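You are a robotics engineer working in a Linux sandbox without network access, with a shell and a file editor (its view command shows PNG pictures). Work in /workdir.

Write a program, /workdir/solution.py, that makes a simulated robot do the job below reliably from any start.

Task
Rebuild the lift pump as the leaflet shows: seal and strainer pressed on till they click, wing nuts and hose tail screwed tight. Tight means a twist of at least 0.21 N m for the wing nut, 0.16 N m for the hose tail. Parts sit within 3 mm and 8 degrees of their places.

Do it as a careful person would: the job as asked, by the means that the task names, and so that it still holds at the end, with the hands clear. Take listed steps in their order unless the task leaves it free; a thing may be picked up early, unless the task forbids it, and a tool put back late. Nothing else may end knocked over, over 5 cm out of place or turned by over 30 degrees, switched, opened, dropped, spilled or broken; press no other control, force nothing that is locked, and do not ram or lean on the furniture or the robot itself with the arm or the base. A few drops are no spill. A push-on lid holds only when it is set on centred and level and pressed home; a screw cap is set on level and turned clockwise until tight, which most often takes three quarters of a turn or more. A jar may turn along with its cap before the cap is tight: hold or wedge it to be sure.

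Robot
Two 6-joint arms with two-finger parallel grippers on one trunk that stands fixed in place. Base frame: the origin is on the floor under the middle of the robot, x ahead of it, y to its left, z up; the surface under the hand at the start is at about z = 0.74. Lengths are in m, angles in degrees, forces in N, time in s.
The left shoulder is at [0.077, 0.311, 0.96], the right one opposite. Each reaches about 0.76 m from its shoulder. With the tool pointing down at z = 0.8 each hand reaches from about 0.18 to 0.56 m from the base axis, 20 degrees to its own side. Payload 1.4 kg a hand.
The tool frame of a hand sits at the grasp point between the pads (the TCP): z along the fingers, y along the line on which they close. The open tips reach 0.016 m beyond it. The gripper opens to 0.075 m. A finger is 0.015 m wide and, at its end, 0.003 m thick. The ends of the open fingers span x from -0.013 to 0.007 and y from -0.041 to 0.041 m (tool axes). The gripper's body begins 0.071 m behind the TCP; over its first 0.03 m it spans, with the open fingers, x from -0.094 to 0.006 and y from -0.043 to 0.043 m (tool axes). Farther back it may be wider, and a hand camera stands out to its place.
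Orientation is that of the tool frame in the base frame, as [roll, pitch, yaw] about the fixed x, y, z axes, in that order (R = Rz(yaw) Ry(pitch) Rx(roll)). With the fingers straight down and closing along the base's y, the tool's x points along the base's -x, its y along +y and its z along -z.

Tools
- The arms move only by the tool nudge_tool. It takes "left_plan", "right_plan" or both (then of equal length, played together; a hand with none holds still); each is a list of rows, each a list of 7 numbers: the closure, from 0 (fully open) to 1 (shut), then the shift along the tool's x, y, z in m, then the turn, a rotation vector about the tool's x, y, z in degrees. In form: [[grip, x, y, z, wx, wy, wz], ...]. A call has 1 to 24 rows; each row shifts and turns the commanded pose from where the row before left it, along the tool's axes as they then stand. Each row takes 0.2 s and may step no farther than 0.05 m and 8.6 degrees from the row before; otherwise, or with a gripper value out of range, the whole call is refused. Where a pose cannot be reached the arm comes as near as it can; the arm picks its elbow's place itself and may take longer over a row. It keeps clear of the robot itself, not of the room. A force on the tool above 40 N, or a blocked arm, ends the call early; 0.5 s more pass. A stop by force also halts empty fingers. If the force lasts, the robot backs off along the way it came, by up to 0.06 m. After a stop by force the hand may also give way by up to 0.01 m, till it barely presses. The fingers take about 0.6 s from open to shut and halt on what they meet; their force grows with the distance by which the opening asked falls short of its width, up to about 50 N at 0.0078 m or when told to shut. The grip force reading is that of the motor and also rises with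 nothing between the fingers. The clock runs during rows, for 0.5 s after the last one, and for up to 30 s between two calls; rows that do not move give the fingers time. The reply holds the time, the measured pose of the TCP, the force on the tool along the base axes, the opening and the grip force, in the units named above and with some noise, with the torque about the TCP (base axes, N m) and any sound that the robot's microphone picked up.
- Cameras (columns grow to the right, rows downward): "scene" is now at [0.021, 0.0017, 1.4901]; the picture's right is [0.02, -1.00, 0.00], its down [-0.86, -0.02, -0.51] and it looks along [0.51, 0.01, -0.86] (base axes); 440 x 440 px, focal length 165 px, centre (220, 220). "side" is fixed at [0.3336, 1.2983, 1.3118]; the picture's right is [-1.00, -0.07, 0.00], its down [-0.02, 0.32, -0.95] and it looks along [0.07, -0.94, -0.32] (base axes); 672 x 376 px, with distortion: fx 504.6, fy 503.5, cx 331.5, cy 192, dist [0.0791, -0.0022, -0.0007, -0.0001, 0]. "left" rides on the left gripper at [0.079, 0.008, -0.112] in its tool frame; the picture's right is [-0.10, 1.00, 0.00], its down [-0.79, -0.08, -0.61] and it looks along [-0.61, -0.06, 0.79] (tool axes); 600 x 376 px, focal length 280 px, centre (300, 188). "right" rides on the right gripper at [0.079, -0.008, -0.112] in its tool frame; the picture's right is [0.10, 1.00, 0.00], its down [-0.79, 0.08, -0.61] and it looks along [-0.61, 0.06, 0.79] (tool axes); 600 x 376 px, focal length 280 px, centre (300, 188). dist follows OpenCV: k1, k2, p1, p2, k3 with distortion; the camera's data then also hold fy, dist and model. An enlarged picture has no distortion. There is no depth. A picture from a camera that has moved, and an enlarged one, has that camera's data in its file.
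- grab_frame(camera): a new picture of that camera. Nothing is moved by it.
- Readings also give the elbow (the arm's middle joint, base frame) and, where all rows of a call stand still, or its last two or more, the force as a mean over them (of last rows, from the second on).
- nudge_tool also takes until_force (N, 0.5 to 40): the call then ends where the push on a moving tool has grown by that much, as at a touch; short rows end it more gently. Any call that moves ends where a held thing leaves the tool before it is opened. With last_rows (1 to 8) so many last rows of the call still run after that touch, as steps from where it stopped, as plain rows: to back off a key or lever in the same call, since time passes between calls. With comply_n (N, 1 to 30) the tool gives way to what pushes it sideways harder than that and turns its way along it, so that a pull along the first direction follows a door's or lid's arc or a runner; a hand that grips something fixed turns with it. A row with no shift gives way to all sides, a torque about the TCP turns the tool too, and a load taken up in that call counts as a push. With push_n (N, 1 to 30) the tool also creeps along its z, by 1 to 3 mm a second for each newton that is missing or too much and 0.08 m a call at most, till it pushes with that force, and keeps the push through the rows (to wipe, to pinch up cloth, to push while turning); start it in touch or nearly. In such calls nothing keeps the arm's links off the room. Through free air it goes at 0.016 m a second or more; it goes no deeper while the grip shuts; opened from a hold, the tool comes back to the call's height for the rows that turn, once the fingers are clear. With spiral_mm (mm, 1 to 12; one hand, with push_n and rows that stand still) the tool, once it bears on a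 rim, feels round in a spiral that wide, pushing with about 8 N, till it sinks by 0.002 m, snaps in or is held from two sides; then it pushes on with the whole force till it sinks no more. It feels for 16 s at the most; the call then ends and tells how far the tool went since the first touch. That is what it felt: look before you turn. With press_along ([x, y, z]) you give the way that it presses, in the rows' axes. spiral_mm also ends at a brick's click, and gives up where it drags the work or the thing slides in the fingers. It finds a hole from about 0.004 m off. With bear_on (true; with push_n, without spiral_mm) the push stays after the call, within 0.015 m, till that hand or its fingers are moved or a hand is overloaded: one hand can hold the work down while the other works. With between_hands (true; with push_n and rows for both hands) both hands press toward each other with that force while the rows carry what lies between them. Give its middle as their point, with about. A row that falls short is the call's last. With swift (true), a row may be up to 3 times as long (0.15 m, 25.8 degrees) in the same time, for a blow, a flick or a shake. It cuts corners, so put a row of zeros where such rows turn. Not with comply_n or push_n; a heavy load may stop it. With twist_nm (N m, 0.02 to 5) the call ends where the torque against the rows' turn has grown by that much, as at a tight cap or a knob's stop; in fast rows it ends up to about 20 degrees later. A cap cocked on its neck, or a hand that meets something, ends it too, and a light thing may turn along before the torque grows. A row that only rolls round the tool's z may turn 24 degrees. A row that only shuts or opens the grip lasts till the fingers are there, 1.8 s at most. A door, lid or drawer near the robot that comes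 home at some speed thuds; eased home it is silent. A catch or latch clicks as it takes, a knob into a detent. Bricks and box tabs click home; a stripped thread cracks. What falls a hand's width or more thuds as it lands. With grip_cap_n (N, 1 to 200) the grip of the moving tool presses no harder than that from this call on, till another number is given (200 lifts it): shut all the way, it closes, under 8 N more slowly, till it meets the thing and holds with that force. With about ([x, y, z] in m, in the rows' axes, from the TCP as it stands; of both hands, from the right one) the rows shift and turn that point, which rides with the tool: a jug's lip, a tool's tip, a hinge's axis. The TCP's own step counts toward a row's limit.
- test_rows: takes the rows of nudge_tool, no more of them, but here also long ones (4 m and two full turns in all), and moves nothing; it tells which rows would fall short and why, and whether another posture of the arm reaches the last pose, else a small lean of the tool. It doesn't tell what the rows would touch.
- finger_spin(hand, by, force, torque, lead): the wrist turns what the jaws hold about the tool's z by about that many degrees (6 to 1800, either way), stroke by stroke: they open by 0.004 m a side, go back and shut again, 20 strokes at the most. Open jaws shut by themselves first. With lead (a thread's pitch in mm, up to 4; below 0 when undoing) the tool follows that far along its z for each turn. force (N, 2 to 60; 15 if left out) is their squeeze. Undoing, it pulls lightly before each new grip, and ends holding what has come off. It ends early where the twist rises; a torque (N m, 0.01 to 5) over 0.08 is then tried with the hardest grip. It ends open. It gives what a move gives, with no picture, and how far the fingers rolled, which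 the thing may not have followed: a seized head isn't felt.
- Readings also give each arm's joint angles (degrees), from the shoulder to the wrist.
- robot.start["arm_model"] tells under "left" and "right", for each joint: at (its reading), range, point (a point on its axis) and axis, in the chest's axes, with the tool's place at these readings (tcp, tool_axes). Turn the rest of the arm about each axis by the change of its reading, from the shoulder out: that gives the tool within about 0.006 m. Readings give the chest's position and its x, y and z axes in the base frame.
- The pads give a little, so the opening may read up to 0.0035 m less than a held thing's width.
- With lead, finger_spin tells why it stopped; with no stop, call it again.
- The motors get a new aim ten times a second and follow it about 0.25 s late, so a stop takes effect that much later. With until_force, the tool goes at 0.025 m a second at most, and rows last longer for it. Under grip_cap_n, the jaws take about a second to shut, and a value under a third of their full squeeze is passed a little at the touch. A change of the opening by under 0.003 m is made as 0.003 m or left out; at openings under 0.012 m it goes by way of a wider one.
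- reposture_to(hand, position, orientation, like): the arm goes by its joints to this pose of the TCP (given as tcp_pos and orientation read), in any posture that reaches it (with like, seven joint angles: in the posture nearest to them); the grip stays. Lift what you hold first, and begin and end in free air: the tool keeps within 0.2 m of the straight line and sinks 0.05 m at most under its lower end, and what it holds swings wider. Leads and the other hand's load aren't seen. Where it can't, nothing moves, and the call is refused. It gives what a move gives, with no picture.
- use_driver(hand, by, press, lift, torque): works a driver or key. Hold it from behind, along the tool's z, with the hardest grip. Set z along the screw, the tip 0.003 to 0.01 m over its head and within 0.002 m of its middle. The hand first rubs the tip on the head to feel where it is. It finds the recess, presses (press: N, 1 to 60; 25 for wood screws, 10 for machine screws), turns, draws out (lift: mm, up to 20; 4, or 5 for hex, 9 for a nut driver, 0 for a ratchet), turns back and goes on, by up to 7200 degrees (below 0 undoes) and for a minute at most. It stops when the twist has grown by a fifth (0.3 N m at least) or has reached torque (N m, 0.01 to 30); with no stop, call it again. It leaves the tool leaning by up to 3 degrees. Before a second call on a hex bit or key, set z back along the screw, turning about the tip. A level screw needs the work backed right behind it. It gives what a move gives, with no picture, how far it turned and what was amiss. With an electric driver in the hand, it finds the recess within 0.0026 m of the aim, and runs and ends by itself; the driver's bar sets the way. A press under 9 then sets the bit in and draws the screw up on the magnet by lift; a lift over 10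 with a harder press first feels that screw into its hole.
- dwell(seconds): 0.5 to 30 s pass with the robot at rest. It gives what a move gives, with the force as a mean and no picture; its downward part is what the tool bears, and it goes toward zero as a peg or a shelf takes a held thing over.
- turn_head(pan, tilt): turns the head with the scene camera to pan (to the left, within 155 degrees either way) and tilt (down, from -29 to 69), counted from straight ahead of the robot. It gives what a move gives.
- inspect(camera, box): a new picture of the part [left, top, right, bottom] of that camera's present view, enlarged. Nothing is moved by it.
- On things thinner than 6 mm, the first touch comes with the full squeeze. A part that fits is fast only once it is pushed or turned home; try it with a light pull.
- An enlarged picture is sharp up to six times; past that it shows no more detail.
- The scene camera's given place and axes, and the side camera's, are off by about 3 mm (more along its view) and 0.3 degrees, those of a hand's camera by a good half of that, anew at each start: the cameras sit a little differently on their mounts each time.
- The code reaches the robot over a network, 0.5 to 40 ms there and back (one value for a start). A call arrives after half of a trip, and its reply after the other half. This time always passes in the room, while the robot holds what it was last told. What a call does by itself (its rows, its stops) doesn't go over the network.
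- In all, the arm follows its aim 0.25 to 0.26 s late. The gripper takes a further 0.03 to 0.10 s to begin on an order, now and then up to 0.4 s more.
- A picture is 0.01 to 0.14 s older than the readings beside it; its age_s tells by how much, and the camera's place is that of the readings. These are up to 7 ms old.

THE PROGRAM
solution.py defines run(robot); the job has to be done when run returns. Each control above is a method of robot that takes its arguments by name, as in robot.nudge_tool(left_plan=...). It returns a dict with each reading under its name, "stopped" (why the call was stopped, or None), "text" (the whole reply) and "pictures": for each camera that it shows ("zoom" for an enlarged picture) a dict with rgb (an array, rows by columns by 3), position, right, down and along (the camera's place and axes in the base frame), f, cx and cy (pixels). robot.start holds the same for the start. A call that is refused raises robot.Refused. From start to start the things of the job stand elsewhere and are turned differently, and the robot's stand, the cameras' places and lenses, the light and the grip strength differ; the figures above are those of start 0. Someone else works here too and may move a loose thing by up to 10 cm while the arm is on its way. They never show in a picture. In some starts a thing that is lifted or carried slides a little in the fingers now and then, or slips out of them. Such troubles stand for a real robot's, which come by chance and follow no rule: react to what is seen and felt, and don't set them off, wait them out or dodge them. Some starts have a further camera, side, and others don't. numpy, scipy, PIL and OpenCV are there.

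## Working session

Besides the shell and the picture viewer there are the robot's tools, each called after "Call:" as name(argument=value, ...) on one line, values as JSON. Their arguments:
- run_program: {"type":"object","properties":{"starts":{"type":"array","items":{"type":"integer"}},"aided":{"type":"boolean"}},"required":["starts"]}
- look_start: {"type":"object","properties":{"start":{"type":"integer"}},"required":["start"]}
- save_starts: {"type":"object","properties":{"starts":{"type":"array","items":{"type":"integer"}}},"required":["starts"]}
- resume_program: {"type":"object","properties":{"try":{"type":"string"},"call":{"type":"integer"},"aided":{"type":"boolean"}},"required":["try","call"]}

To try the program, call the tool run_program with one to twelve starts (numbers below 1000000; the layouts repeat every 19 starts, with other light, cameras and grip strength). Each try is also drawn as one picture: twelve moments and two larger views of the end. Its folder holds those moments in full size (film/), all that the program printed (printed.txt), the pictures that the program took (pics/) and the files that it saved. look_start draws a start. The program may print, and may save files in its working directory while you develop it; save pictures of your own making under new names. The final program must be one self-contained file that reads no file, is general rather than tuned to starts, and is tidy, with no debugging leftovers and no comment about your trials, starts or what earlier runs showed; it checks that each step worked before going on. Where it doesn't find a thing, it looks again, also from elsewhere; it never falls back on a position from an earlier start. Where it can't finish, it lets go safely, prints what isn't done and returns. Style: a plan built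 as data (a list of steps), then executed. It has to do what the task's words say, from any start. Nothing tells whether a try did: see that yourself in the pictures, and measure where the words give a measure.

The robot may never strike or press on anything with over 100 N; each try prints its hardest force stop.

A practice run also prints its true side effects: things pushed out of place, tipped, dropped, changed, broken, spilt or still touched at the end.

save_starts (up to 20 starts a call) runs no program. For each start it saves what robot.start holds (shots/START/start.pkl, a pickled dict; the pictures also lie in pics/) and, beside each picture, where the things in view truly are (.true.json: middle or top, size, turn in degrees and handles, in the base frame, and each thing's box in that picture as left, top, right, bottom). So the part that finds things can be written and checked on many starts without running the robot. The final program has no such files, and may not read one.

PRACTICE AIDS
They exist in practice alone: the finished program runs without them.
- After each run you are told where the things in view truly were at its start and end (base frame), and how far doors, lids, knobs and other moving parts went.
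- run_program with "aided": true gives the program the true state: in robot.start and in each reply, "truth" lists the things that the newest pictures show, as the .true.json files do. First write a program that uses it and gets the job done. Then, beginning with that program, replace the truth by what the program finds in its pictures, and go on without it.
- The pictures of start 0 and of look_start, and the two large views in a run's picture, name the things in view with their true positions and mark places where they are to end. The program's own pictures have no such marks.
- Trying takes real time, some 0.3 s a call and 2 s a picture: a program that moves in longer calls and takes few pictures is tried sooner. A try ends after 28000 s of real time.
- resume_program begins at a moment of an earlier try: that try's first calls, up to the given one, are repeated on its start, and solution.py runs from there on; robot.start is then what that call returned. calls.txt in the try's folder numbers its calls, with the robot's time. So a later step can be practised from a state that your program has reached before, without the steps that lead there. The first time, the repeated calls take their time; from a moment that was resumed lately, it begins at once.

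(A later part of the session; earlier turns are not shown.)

View /workdir/pics/m.png

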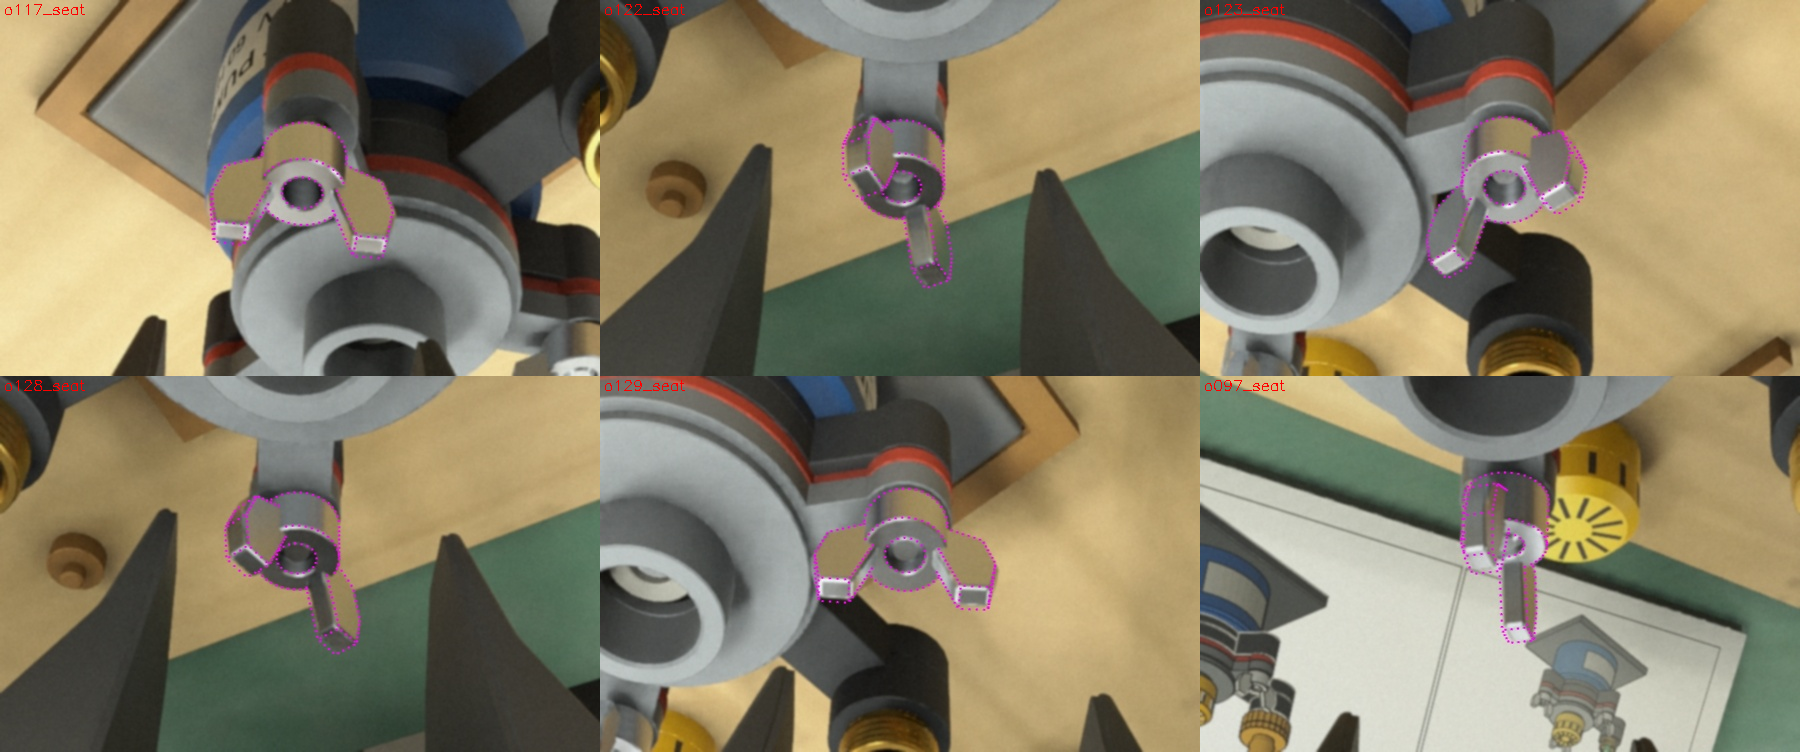

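```bash
cd /workdir && ls -la dev && wc -l dev/*.py && cat build.sh && cat dev/job.py
```

```text
total 284
drwxr-xr-x 2 agent agent  4096 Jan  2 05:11 .
drwxr-xr-x 8 agent agent  4096 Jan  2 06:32 ..
-rw-r--r-- 1 agent agent 11617 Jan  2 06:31 arm.py
-rw-r--r-- 1 agent agent  5232 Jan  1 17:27 base0.py
-rw-r--r-- 1 agent agent   299 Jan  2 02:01 dog.py
-rw-r--r-- 1 agent agent   610 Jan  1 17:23 e1.py
-rw-r--r-- 1 agent agent   399 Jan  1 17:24 e2.py
-rw-r--r-- 1 agent agent  1724 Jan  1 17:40 e3.py
-rw-r--r-- 1 agent agent  1784 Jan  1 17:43 e4.py
-rw-r--r-- 1 agent agent  3558 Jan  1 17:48 e5.py
-rw-r--r-- 1 agent agent  3029 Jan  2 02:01 e6.py
-rw-r--r-- 1 agent agent 10157 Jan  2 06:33 find.py
-rw-r--r-- 1 agent agent    57 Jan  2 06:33 full.py
-rw-r--r-- 1 agent agent  8558 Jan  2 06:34 geo.py
-rw-r--r-- 1 agent agent  8910 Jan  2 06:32 harness.py
-rw-r--r-- 1 agent agent 27481 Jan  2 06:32 job.py
-rw-r--r-- 1 agent agent  3952 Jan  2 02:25 kin.py
-rw-r--r-- 1 agent agent  2776 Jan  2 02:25 kin_old.py
-rw-r--r-- 1 agent agent  3200 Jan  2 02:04 m_parts.py
-rw-r--r-- 1 agent agent  2613 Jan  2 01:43 m_pump.py
-rw-r--r-- 1 agent agent  9879 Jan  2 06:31 models.py
-rw-r--r-- 1 agent agent   851 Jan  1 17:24 mont.py
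-rw-r--r-- 1 agent agent  4283 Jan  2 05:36 off.py
-rw-r--r-- 1 agent agent  3846 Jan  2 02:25 off_old.py
-rw-r--r-- 1 agent agent 14192 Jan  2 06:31 plan.py
-rw-r--r-- 1 agent agent   837 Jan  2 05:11 sc.py
-rw-r--r-- 1 agent agent   575 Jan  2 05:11 truth.py
-rw-r--r-- 1 agent agent  8769 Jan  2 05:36 vis.py
-rw-r--r-- 1 agent agent  6722 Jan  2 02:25 vis_old.py
-rw-r--r-- 1 agent agent  7062 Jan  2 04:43 vis_v2.py
-rw-r--r-- 1 agent agent   288 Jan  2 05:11 vw.py
-rw-r--r-- 1 agent agent  2423 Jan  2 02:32 x1.py
-rw-r--r-- 1 agent agent   874 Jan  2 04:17 x10.py
-rw-r--r-- 1 agent agent  4462 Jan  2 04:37 x11.py
-rw-r--r-- 1 agent agent  1904 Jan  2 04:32 x12.py
-rw-r--r-- 1 agent agent  4000 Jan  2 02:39 x2.py
-rw-r--r-- 1 agent agent  2248 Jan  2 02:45 x3.py
-rw-r--r-- 1 agent agent  2394 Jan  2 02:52 x4.py
-rw-r--r-- 1 agent agent   634 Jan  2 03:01 x5.py
-rw-r--r-- 1 agent agent  1836 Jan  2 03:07 x6.py
-rw-r--r-- 1 agent agent  2059 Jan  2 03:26 x7.py
-rw-r--r-- 1 agent agent  3243 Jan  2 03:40 x8.py
-rw-r--r-- 1 agent agent  4765 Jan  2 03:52 x9.py
-rw-r--r-- 1 agent agent  4091 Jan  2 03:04 xlib.py
   227 dev/arm.py
   101 dev/base0.py
     9 dev/dog.py
    14 dev/e1.py
    10 dev/e2.py
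    31 dev/e3.py
    30 dev/e4.py
    54 dev/e5.py
    52 dev/e6.py
   188 dev/find.py
     2 dev/full.py
   242 dev/geo.py
   116 dev/harness.py
   555 dev/job.py
    77 dev/kin.py
    67 dev/kin_old.py
    42 dev/m_parts.py
    29 dev/m_pump.py
   179 dev/models.py
    14 dev/mont.py
    70 dev/off.py
    67 dev/off_old.py
   285 dev/plan.py
    14 dev/sc.py
     9 dev/truth.py
   188 dev/vis.py
   133 dev/vis_old.py
   143 dev/vis_v2.py
     7 dev/vw.py
    35 dev/x1.py
    13 dev/x10.py
    75 dev/x11.py
    23 dev/x12.py
    71 dev/x2.py
    41 dev/x3.py
    35 dev/x4.py
    15 dev/x5.py
    30 dev/x6.py
    32 dev/x7.py
    52 dev/x8.py
    70 dev/x9.py
    68 dev/xlib.py
  3515 total
#!/bin/bash
# usage: build.sh experiment [checkpoint.pkl]  (dev build with harness);  build.sh final
cd /workdir/dev
if [ "$1" = final ]; then cat head.py geo.py vis.py kin.py models.py arm.py plan.py find.py job.py > ../solution.py; else
cat geo.py vis.py kin.py models.py arm.py plan.py find.py job.py truth.py dog.py harness.py > ../solution.py
if [ -n "$2" ]; then python3 - <<PY >> ../solution.py
import base64,zlib,sys
sys.path.insert(0,'/workdir/dev')
from off import *
b=open('/workdir/$2','rb').read(); print('BLOB = %r' % base64.b64encode(zlib.compress(b)))
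print('resume at call', loads(b)['calls'], file=sys.stderr)
PY
else echo "BLOB = None" >> ../solution.py; fi
cat $1.py >> ../solution.py; fi
python3 -c "import ast;ast.parse(open('/workdir/solution.py').read())"


# ---------------------------------------------------------------- the plan

# Heights of the part's foot over the board: where it first meets the pump (entry), below which it is surely on
# (caught), where the hand lets go (release) and where it ends (seat). press: the fingertips' opening to press it
# home with; click: it has to click; twist: the least torque at which it is tight.
Step = collections.namedtuple('Step', 'part place entry caught release seat press click twist', defaults=(0, False, 0))

PLAN = [
    Step(SEAL, (0, 0), 79, 76, 61, 56.4, press=12, click=True),
    Step(IMPELLER, (0, 0), 79, 76.5, 73, 64.7, press=9),
    Step(GASKET, (0, 0), STUD_TOP, 81, 69, 66.2),
    Step(COVER, (0, 0), STUD_TOP, 81, 71, 70),
    *[Step(NUT, polar(STUD_CIRCLE, a)[:2], STUD_TOP, 84.8, 83.5, 76.5, twist=0.21) for a in STUDS],
    Step(STRAINER, (0, 0), 93.5, 90.5, 85.5, 83.5, press=8, click=True),
    Step(POPPET, OUTLET, 84.1, 80, 66, 60),
    Step(TAIL, OUTLET, 98, 83.4, 82, 76.4, twist=0.16),
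]

TRIES = 8
TURNING_OPENING = 42


# ---------------------------------------------------------------- moving and looking

class Crew:
    """Both arms and the cameras at the bench."""

    def __init__(self, robot):
        self.robot, self.arms = robot, [Arm(robot, hand) for hand in ('left', 'right')]
        self.bench = self.scene_fix = self.scene_eye = None
        self.todo, self.runners_up = list(PLAN), []

    def balls(self, arm):
        balls = hand_balls(round(arm.opening))
        if arm.held:
            points = apply(arm.held.T, arm.held.part.points[::5])
            balls = np.vstack([balls, np.c_[points, np.zeros(len(points))]])
        return balls

    def parking(self, arm):
        side = np.sign(arm.chain.base[1, 3])
        return tool_pose((290, side * 370, 985), side * 17, 15)

    def is_parked(self, arm):
        return norm(gap(arm.tool(), self.parking(arm))) < 30

    def park(self, *arms):
        for arm in arms:
            if not self.is_parked(arm):
                self.swing(arm, self.parking(arm))

    def swing(self, arm, T):
        """Take the hand to T through free air; the turret arrives slowly, for it has play."""
        arm.regain()
        goal = arm.joints(T)
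        short = np.eye(6)[0] * np.clip(goal[0] - arm.q[0], -1, 1)
        way = self.bench.route(arm, goal - short, self.balls(arm)) if self.bench else [goal - short]
        arm.follow([*way, goal - short, goal - short / 2, goal])

    def travel(self, arm, T):
        self.park(*[other for other in self.arms if other is not arm])
        try:
            self.swing(arm, T)
        except Trouble:
            self.bench.mishaps.append(T)
            raise

    def rise(self, arm, opening=None):
        """Go straight up, letting go first if an opening is given."""
        if opening:
            arm.grip(opening)
            arm.held = None
        arm.regain()
        above = shifted(arm.tool(), (HOVER - 5) * EZ)
        if arm.chain.leeway(arm.rough_joints(above)) > 0:
            arm.glide(above)
        else:
            arm.follow([arm.q - 5 * np.eye(6)[1]])

    def occluders(self, arm):
        """What may hide things from the arm's camera."""
        tool = arm.tool()
        others = [(hand_shape(arm.opening), tool), (STAND, np.eye(4))]
        others += [(thing.part.shape, thing.T) for thing in self.bench.built]
        return others + ([(arm.held.part.shape, tool @ arm.held.T)] if arm.held else [])

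    def sight_kit(self, arm, wide=False):
        """Correct the arm's idea of its place by a look at the pump, and if wide at the whole board."""
        pump = apply(self.bench.board, 45 * EZ)
        pictures = [arm.look()] if wide else []
        if not wide or pictures[0].contains(pump, 30):
            pictures.append(arm.look(pump, 75))
        return arm.learn(pictures, KIT, self.bench.board, arm.camera, self.occluders(arm))

    def viewpoint(self, arm, point, yaw, tilt, distance):
        """The tool pose from which the camera sees point just beyond the fingertips."""
        camera = tool_pose((0, 0, 0), yaw, tilt) @ arm.lens
        return tool_pose(point - distance * camera[:3, :3] @ unit(np.array([0, -0.33, 1])) - camera[:3, 3], yaw, tilt)

    def calibrate(self, arm):
        """Learn where the arm's camera and fingers truly are, from the fingers and the pump as it sees them."""
        target = apply(self.bench.board, 50 * EZ)
        ahead = bearing(target - arm.chain.base[:3, 3])
        side, good = np.sign(arm.chain.base[1, 3]), 0
        for turn, tilt, distance in [(0, 15, 270), (-50, 30, 240), (0, 45, 260), (55, 15, 230), (-85, -5, 240),
                                     (20, 30, 250), (-25, 20, 250)]:
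            T = self.viewpoint(arm, target, ahead + side * turn, tilt, distance)
            if arm.chain.leeway(arm.rough_joints(T)) < 2 or self.bench.clearance(self.balls(arm), T) < 20:
                continue
            self.travel(arm, T)
            if not good:
                arm.learn([arm.look(apply(arm.tool(), (0, 0, 2)), 36)], open_fingers(), np.eye(4), arm.mount)
            good += self.sight_kit(arm, wide=True)
            if good == 4:
                break
        if good < 3:
            raise Trouble('the %s camera does not find the pump' % arm.hand)
        arm.wood = wood_colour(arm.look(), self.bench.board, self.occluders(arm))

    def go_and_see(self, points):
        """Bring a hand's camera to where it has a clear view of the points; that arm."""
        bench, point, points = self.bench, points.mean(0), points[::len(points) // 40 + 1]
        blocks = [(BOARD, bench.board), (PUMP, bench.board), (STAND, np.eye(4))]
        blocks += [(thing.part.shape, thing.T) for thing in bench.built]
        views = [(arm, self.viewpoint(arm, point, bearing(point - arm.chain.base[:3, 3]) + turn, tilt, 215))
                 for arm in self.arms for turn in range(-100, 101, 25) for tilt in range(-20, 51, 10)]
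        costs = np.array([bench.effort(arm, T) + tool_tilt(T) / 15 + self.is_parked(arm) for arm, T in views])
        for k, in cheapest(costs):
            arm, T = views[k]
            hidden = [shape.hides(points, (T @ arm.lens)[:3, 3], at) for shape, at in blocks]
            costs[k] += 15 * np.any(hidden, 0).mean()
        for k, in cheapest(costs):
            arm, T = views[k]
            if bench.clearance(hand_balls(FULL_OPENING), T) > 15:
                if arm.opening < FULL_OPENING - 20:
                    arm.grip(FULL_OPENING)
                self.travel(arm, T)
                return arm
        raise Trouble('there is no view of that place')

    def survey(self):
        """Find the kit, the clutter and the parts that are still loose with the scene camera."""
        self.park(*self.arms)
        picture, bench = overview(self.robot), self.bench
        if bench:
            picture.at = self.scene_fix @ picture.at
        others = [(thing.part.shape, thing.T) for thing in bench.built] if bench else []
        seen = find_board(picture, others)
        board = pose((*seen[:2, 3], BOARD_TOP)) @ spin(bearing(seen[:3, 0]))
        if not bench:
            bench, self.scene_fix = Bench(board), board @ inv(seen)
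            picture.at = self.scene_fix @ picture.at
        elif norm(gap(bench.board, board) * (1, 1, 0, 0, 0, 4)) > 2.5:
            bench.move_board(board)
        picture.wood = wood_colour(picture, bench.board)
        bench.map_table(picture)
        others += [(PUMP, bench.board), (STAND, np.eye(4))]
        self.bench, self.scene_eye, bench.loose, self.runners_up = bench, picture.at[:3, 3], [], []
        for part in PARTS:
            count = sum(step.part is part for step in self.todo)
            if count:
                pixels = blobs(bench, picture, part, others)[:count + 2]
                found = [Thing(part, sighting.T) for sighting in spot(bench, picture, part, others, pixels)]
                bench.loose += found[:count]
                self.runners_up += found[count:]
                others += [(part.shape, thing.T) for thing in found[:count]]

    def sight(self, arm, thing, reach, anyhow=False):
        """Find a loose thing anew within reach of its place: lying much as it did, or else anyhow."""
        bench, part = self.bench, thing.part
        picture, others = arm.look(thing.middle, part.radius + reach), self.occluders(arm) + [(PUMP, bench.board)]
        found = [identify(bench, picture, part, [thing.T], min(reach, 10), others)]
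        if anyhow:
            pixels = sorted(blobs(bench, picture, part, others)[:3], key=lambda uv: norm(uv - picture.project(thing.middle)))
            found += spot(bench, picture, part, others, pixels[:1])
        best = max(found, key=lambda sighting: sighting.score)
        if best.share < 0.2 or best.share + best.merit < 0.87:
            return False
        thing.T = read_marks(picture, part, best.T) if anyhow else best.T
        return True

    def sight_held(self, arm, slack=1.0):
        """Measure how the held part sits between the fingers, slack scaling how far it may have slid; whether it is seen."""
        held = arm.held
        if arm.opening < 3:
            raise Trouble('the %s is not in the hand' % held.part.name)
        picture = arm.look(apply(arm.tool(), held.middle), held.part.radius + 8).but(at=arm.mount())
        spot, lever = held.grasp.spot, np.eye(6)
        lever[:3, 3:] = np.radians(np.cross(np.eye(3), held.T[:3, 3] - spot)).T
        for slack in (slack, 4):
            doubt = spread((slack, 0.5, slack), (2, 3 * slack, 2)) + spread(0, (0, 0, 3 * slack), held.T[:3, :3])
            swings = np.arange(-2, 3) * 3 * slack if held.part.period > 15 else [0]
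            guesses = [turned(held.T, spot, held.T[:3, 2] * a + EY * b) for a in swings for b in np.arange(-1, 2) * 4 * slack]
            result = trace(picture, held.part, guesses, 2 * slack, lever @ doubt @ lever.T, [(hand_shape(arm.opening), np.eye(4))])
            if result.share > 0.3:
                held.T = result.T
                return True
        return False

    def nooks(self):
        """Spots that cover the table for a search by hand, first those where the scene camera sees least."""
        bench = self.bench
        spots = grid(range(185, 700, 120), range(-350, 351, 140), [TABLE_TOP + 7]).reshape(-1, 3)
        P = bench.MAP[::2, ::2].reshape(-1, 3)
        P = P[bench.on_table(P) & (bench.from_clutter(P) > 0) & (P[:, 0] > 160)]
        P[:, 2] = bench.ground(P) + 5
        unseen = KIT.hides(P, self.scene_eye, bench.board) | STAND.hides(P, self.scene_eye)
        owner = norm(P[:, None] - spots).argmin(1)
        order = np.argsort(-np.bincount(owner, unseen + 0.001, len(spots)))
        return [P[(owner == k) & (unseen | ~unseen[owner == k].any())] for k in order if (owner == k).any()]

    def candidates(self, part):
        """Things that may be the part: those known, those in a new overview, then those that a hand's camera turns up."""
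        bench = self.bench
        yield from [thing for thing in bench.loose if thing.part is part][:1]
        self.survey()
        yield from [thing for thing in bench.loose + self.runners_up if thing.part is part]
< truncated lines 324-352 >
...he present step."""
        step = self.todo[0]
        return self.bench, self.arms, self.seat(step, step.release), bool(step.twist)

    def reach_for(self, thing):
        """Bring an open hand over the thing, ready for the Move that is returned."""
        move = next_move(*self.errand(), thing)
        for _ in range(4):
            if not move:
                raise Trouble('the %s cannot be got at' % thing.part.name)
            move.arm.grip(move.opening)
            self.travel(move.arm, shifted(move.start, HOVER * EZ))
            if not self.sight(move.arm, thing, 8) and not self.sight(move.arm, thing, 20, anyhow=True):
                self.bench.mishaps.append(move.start)
                raise Trouble('the %s is not where it was' % thing.part.name)
            old, move = move, next_move(*self.errand(), thing, near=move.start)
            if move and move.arm is old.arm and norm(gap(old.start, move.start)) < 20:
                if abs(move.opening - old.opening) > 2:
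                    move.arm.grip(move.opening)
                return move
        raise Trouble('the place of the %s stays in doubt' % thing.part.name)

    def take(self, thing, move):
        """Grip the thing from the hover above it and lift it; whether it is seen to sit well in the hand."""
        arm, grasp, planned = move.arm, move.grasp, thing.middle
        arm.glide(shifted(move.start, 22 * EZ))
        arm.glide(move.start, step=8)
        self.sight(arm, thing, 4)
        start = shifted(move.start, np.clip(thing.middle - planned, -4, 4))
        if norm(gap(arm.tool(), start)[:3]) > 1.5:
            arm.glide(start)
        arm.grip(0)
        self.bench.mishaps.append(start)
        if arm.opening < 3:
            raise Trouble('the fingers missed the %s' % thing.part.name)
        T = inv(grasp.T) if -6 < arm.opening - grasp.width < 4 else thing.part.pinched(inv(grasp.T), arm.opening)
        arm.held = Thing(thing.part, inv(grasp.T) if T is None else T, grasp)
        self.bench.loose.remove(thing)
        self.rise(arm)
        if not self.sight_held(arm, 2) or T is None:
            return False
        self.bench.mishaps.pop()
        return True

    def set_down(self, arm):
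        """Put what the arm holds on a free spot."""
        held, T = arm.held, set_down_pose(self.bench, arm, functools.partial(choose, *self.errand(), tries=200))
        self.travel(arm, shifted(T, 25 * EZ))
        self.sight_kit(arm, wide=True)
        arm.glide(T, step=6)
        arm.lower(2)
        arm.relax()
        self.bench.loose.insert(0, Thing(held.part, held.part.settled(T @ held.T)))
        self.rise(arm, min(held.grasp.width + 16, FULL_OPENING))

    def fitting_pose(self, arm, step, like=None):
        """The tool pose at which the held part is on its place, to be let go: one near like, or the best; or None."""
        held, seat = arm.held, self.seat(step, step.release)
        spins = np.array([spin(a) for a in range(0, 360, 2)]) if step.twist or held.part.period == 15 else held.part.spins
        T = seat @ spins @ inv(held.T)
        if like is not None:
            return T[turn_between(T, like).argmin()]
        opening = release_opening(held.grasp)
        if step.twist:
            low, high = free_turn(self.bench, arm, seat, inv(held.T), opening)
            return seat @ spin(high - 5) @ inv(held.T) if high - low > 60 else None
        for k in cheapest(self.bench.effort(arm, T)):
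            if self.bench.clearance(hand_balls(opening), T[k]) > -1:
                return T[k]

    def feel_in(self, arm, T):
        """Lower the tool past T, stirring it if it is held up on a rim; whether it got there."""
        arm.lower(arm.tool()[2, 3] - T[2, 3] + 3.5)
        for radius in (4, 6, 8):
            if arm.tool()[2, 3] < T[2, 3]:
                break
            ring = [polar(radius, a, -4) for a in range(0, 451, 45)]
            arm.run([arm.joints(shifted(T, d)) for d in [*ring, -5 * EZ]])
        return arm.tool()[2, 3] < T[2, 3]

    def put_on(self, arm, step):
        """Put the held part on its place and let go; False if it is held so that it cannot go there."""
        def at(height):
            return shifted(T, (height - step.release) * EZ)

        for _ in range(4):
            T = self.fitting_pose(arm, step)
            if T is None:
                return False
            self.travel(arm, at(step.entry + 22))
            for height in (step.entry + 9, step.entry + 3):
                self.sight_kit(arm)
                if not self.sight_held(arm):
                    raise Trouble('the %s sits oddly in the hand' % step.part.name)
                T = self.fitting_pose(arm, step, like=T)
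                (arm.glide if height > step.entry + 5 else arm.settle)(at(height))
            if self.feel_in(arm, at(step.caught)):
                break
            arm.glide(at(step.entry + 22))
        else:
            raise Trouble('the %s does not go on' % step.part.name)
        if step.twist:
            self.start_thread(arm, step, T)
        else:
            arm.lower(arm.tool(arm.aim)[2, 3] - T[2, 3] + 3)
        self.rise(arm, release_opening(arm.held.grasp))
        return True

    def start_thread(self, arm, step, T):
        """Turn the held part on as far as the wrist goes, bearing on it lightly."""
        seat = self.seat(step, step.release)
        low, _ = free_turn(self.bench, arm, seat, inv(seat) @ T, release_opening(arm.held.grasp))
        sweep = (-low) % 360
        path = [arm.joints(turned(T, seat[:3, 3], -a * EZ)) for a in np.linspace(0, sweep, int(sweep / 12) + 2)[1:]]
        arm.run(arm.ahead(path + arm.lead(-2.5 * EZ)), 2)

    def find_on_seat(self, arm, step):
        """The step's part as the arm's camera sees it on its place, home or not; None if it is not there."""
        part, heights = step.part, np.linspace(step.seat, step.caught, int((step.caught - step.seat) / 6) + 2)
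        self.sight_kit(arm)
        picture = arm.look(apply(self.seat(step, heights.mean()), part.middle), part.radius + 14)
        guesses = [self.seat(step, z) @ spin(a) for z in heights for a in (range(0, 180, 10) if part is NUT else [0])]
        others = self.occluders(arm) + [(PUMP, self.bench.board)]
        result = trace(picture, part, guesses, 4, spread((0.4, 0.4, 4), (2, 2, 8)), others)
        off = gap(self.seat(step), result.T)
        if result.share > 0.22 and norm(off[:2]) < 2.5 and angle_between(result.T[:3, 2], EZ) < 12:
            return Thing(part, result.T)

    def height(self, thing):
        return thing.T[2, 3] - BOARD_TOP

    def has_clicked(self):
        return any(sound in arm.heard for arm in self.arms for sound in ('snap', 'click'))

    def press(self, step, thing, most):
        """Press the part home with two fingertips, ever harder, till it clicks or with the force most."""
        bench, top = self.bench, apply(self.seat(step), 2 * step.part.middle)
        ways = [(arm, tool_pose(top, bearing(top - arm.chain.base[:3, 3]) + turn, tilt) @ pose((-5.5, 0, -16)))
                for arm in self.arms for turn in range(-60, 61, 15) for tilt in range(15, 46, 5)]
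        costs = np.array([bench.effort(arm, T) + self.is_parked(arm) for arm, T in ways])
        free = [ways[k] for k, in cheapest(costs, 60) if bench.clearance(hand_balls(step.press), ways[k][1]) > 1]
        if not free:
            raise Trouble('there is no room to press the %s' % step.part.name)
        (arm, T), touch = free[0], self.height(thing) - step.seat
        clear = max(touch, step.entry + BOARD_TOP - top[2])
        self.travel(arm, shifted(T, (clear + 20) * EZ))
        arm.grip(step.press)
        self.sight_kit(arm)
        arm.settle(shifted(T, (clear + 3) * EZ))
        if not self.feel_in(arm, shifted(T, max(touch + 2, clear - 3) * EZ)):
            raise Trouble('the fingertips do not reach the %s' % step.part.name)
        arm.lower(arm.tool(arm.aim)[2, 3] - T[2, 3] - touch + 5)
        try:
            for force in range(most % 5 + 5, most + 1, 5):
                arm.run([arm.q + arm.lead(-force * EZ)], 0.4)
                if step.click and self.has_clicked():
                    break
        except Stopped:
            pass
        arm.relax()
        self.rise(arm)
        arm.grip(FULL_OPENING - 15)
        return arm

    def screw(self, step, thing):
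        """Turn the part tight, stroke by stroke, looking at it before each."""
        seat, ways = self.seat(step), []
        for arm in self.arms:
            for tilt in range(10, 46, 5):
                hold = tool_pose(7.5 * EZ, 0, tilt) @ pose((1.5 - tilt / 8, 0, -13))
                low, high = free_turn(self.bench, arm, shifted(seat, 3 * EZ), hold, TURNING_OPENING)
                ways.append((min(high - low, 215) - abs(tilt - 17) - 15 * self.is_parked(arm), arm, hold, low, high))
        _, arm, hold, low, high = max(ways, key=lambda way: way[0])
        if high - low < 70:
            raise Trouble('there is no room to turn the %s' % step.part.name)

        def tool(yaw, lift=0.0):
            return shifted(seat, (rest + lift) * EZ) @ spin(yaw) @ hold

        def arc(start, end, lift=0.0):
            return [arm.joints(tool(yaw, lift)) for yaw in np.linspace(start, end, int(abs(end - start) / 20) + 2)[1:]]

        rest = least = self.height(thing) - step.seat
        arm.grip(TURNING_OPENING)
        self.travel(arm, tool(high, 30))
        arm.glide(tool(high, 3))
        idle = 0
        while idle < 1100:
            thing = self.find_on_seat(arm, step)
            if not thing:
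                raise Trouble('the %s is not on its thread' % step.part.name)
            rest, start = self.height(thing) - step.seat, high
            gently = rest < 3
            if step.part is NUT:
                square = high - (high - bearing((inv(seat) @ thing.T)[:3, 0]) + 12) % 90 + 12
                start = min(high, square if gently and square > low + 35 else square + 12)
            idle, least = (0, rest) if rest < least - 0.5 else (idle + max(start - low, 90), least)
            grip = [*arc(high, start), arm.joints(tool(start)), 0]
            turn = list(arc(start, low) + arm.lead(-(2.5 if rest > step.release - step.seat - 1.5 else 0.5) * EZ))
            if not gently:
                arm.run(arm.ahead(grip + turn), 3, squeeze=30)
            else:
                arm.run(arm.ahead(grip), 3, squeeze=HARD)
                if self.tighten(arm, step, turn):
                    self.rise(arm, TURNING_OPENING)
                    return arm
            end = low + (bearing((inv(seat) @ arm.tool() @ inv(hold))[:3, 0]) - low + 30) % 360 - 30
            arm.follow([TURNING_OPENING, arm.joints(tool(end, 3)), *arc(end, high, 3)], 3)
        raise Trouble('the %s does not screw down' % step.part.name)

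    def tighten(self, arm, step, turn):
        """Make the turn till the twist rises, then in small steps till it is well over the step's twist; whether it is."""
        width, most = arm.opening, 0
        try:
            arm.run(arm.ahead(turn), 2, twist_nm=0.15)
            return False
        except Stopped:
            T, axis = arm.tool(), self.seat(step)[:3, 3]
        with contextlib.suppress(Stopped):
            for angle in np.arange(3, min(turn_between(T, arm.tool(turn[-1])) + 8, 50), 3.5):
                if most > step.twist + 0.13 or abs(arm.opening - width) > 1.5:
                    break
                arm.run([arm.joints(turned(T, axis, -angle * EZ))])
                most = max(most, arm.wringing())
        arm.relax()
        arm.grip(TURNING_OPENING)
        arm.regain()
        return most > step.twist + 0.05

    def bring(self, step):
        """Fetch the step's part, turning it upright on the way if need be, and put it on its place; the arm that did."""
        for _ in range(7):
            thing = self.locate(step.part)
            move = self.reach_for(thing)
            if self.take(thing, move) and move.direct and self.put_on(move.arm, step):
                return move.arm
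            self.set_down(move.arm)
        raise Trouble('the %s does not come into a good grip' % step.part.name)

    def carry_out(self, step, again):
        """One step of the plan; again means that its part may be on its place already."""
        part, thing = step.part, None
        if again:
            arm = self.go_and_see(apply(self.seat(step, step.caught), part.points))
            thing = self.find_on_seat(arm, step)
        if not thing:
            for arm in self.arms:
                arm.heard = ''
            arm = self.bring(step)
            thing = self.find_on_seat(arm, step)
        if thing and step.twist:
            thing = self.find_on_seat(self.screw(step, thing), step)
        for most in (27, 31, 34) if step.press else ():
            if thing and (self.height(thing) > step.seat + 1.5 or step.click and not self.has_clicked()):
                thing = self.find_on_seat(self.press(step, thing, most), step)
        if not thing or self.height(thing) > step.seat + 2.2:
            raise Trouble('the %s is not home' % part.name)
        self.bench.built.append(thing)
        self.todo.pop(0)

    def get_ready(self, again):
        """Find everything and calibrate both arms; again means with the head turned otherwise."""
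        self.bench = None
        self.robot.turn_head(pan=(0, 6, -6)[again % 3], tilt=(60, 55, 65)[again % 3])
        self.survey()
        for arm in self.arms:
            self.calibrate(arm)

    def recover(self):
        """Free both hands, whatever they were at, and park them."""
        for arm in self.arms:
            if self.is_parked(arm) and not arm.held:
                continue
            arm.relax()
            if not arm.held or arm.opening < 3:
                arm.held = None
                arm.grip(min(max(arm.opening + 12, 30), FULL_OPENING))
            if self.bench and self.bench.clearance(self.balls(arm), arm.tool()) < 15:
                self.rise(arm)
            if arm.held:
                self.set_down(arm)
            self.park(arm)

    def persist(self, action):
        """Try an action, which is told how often it has failed, till it succeeds; whether it did."""
        for failures in range(TRIES):
            try:
                if failures:
                    self.recover()
                action(failures)
                return True
            except (Trouble, self.robot.Refused) as trouble:
                print('Trouble:', trouble)
        return False

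    def work(self):
        going = self.persist(self.get_ready)
        while going and self.todo:
            going = self.persist(functools.partial(self.carry_out, self.todo[0]))
        self.persist(lambda failures: self.recover())
        if self.todo:
            print('Not done:', ', '.join(step.part.name for step in self.todo))
        else:
            print('The pump is rebuilt.')


def run(robot):
    Job(robot).work()
```

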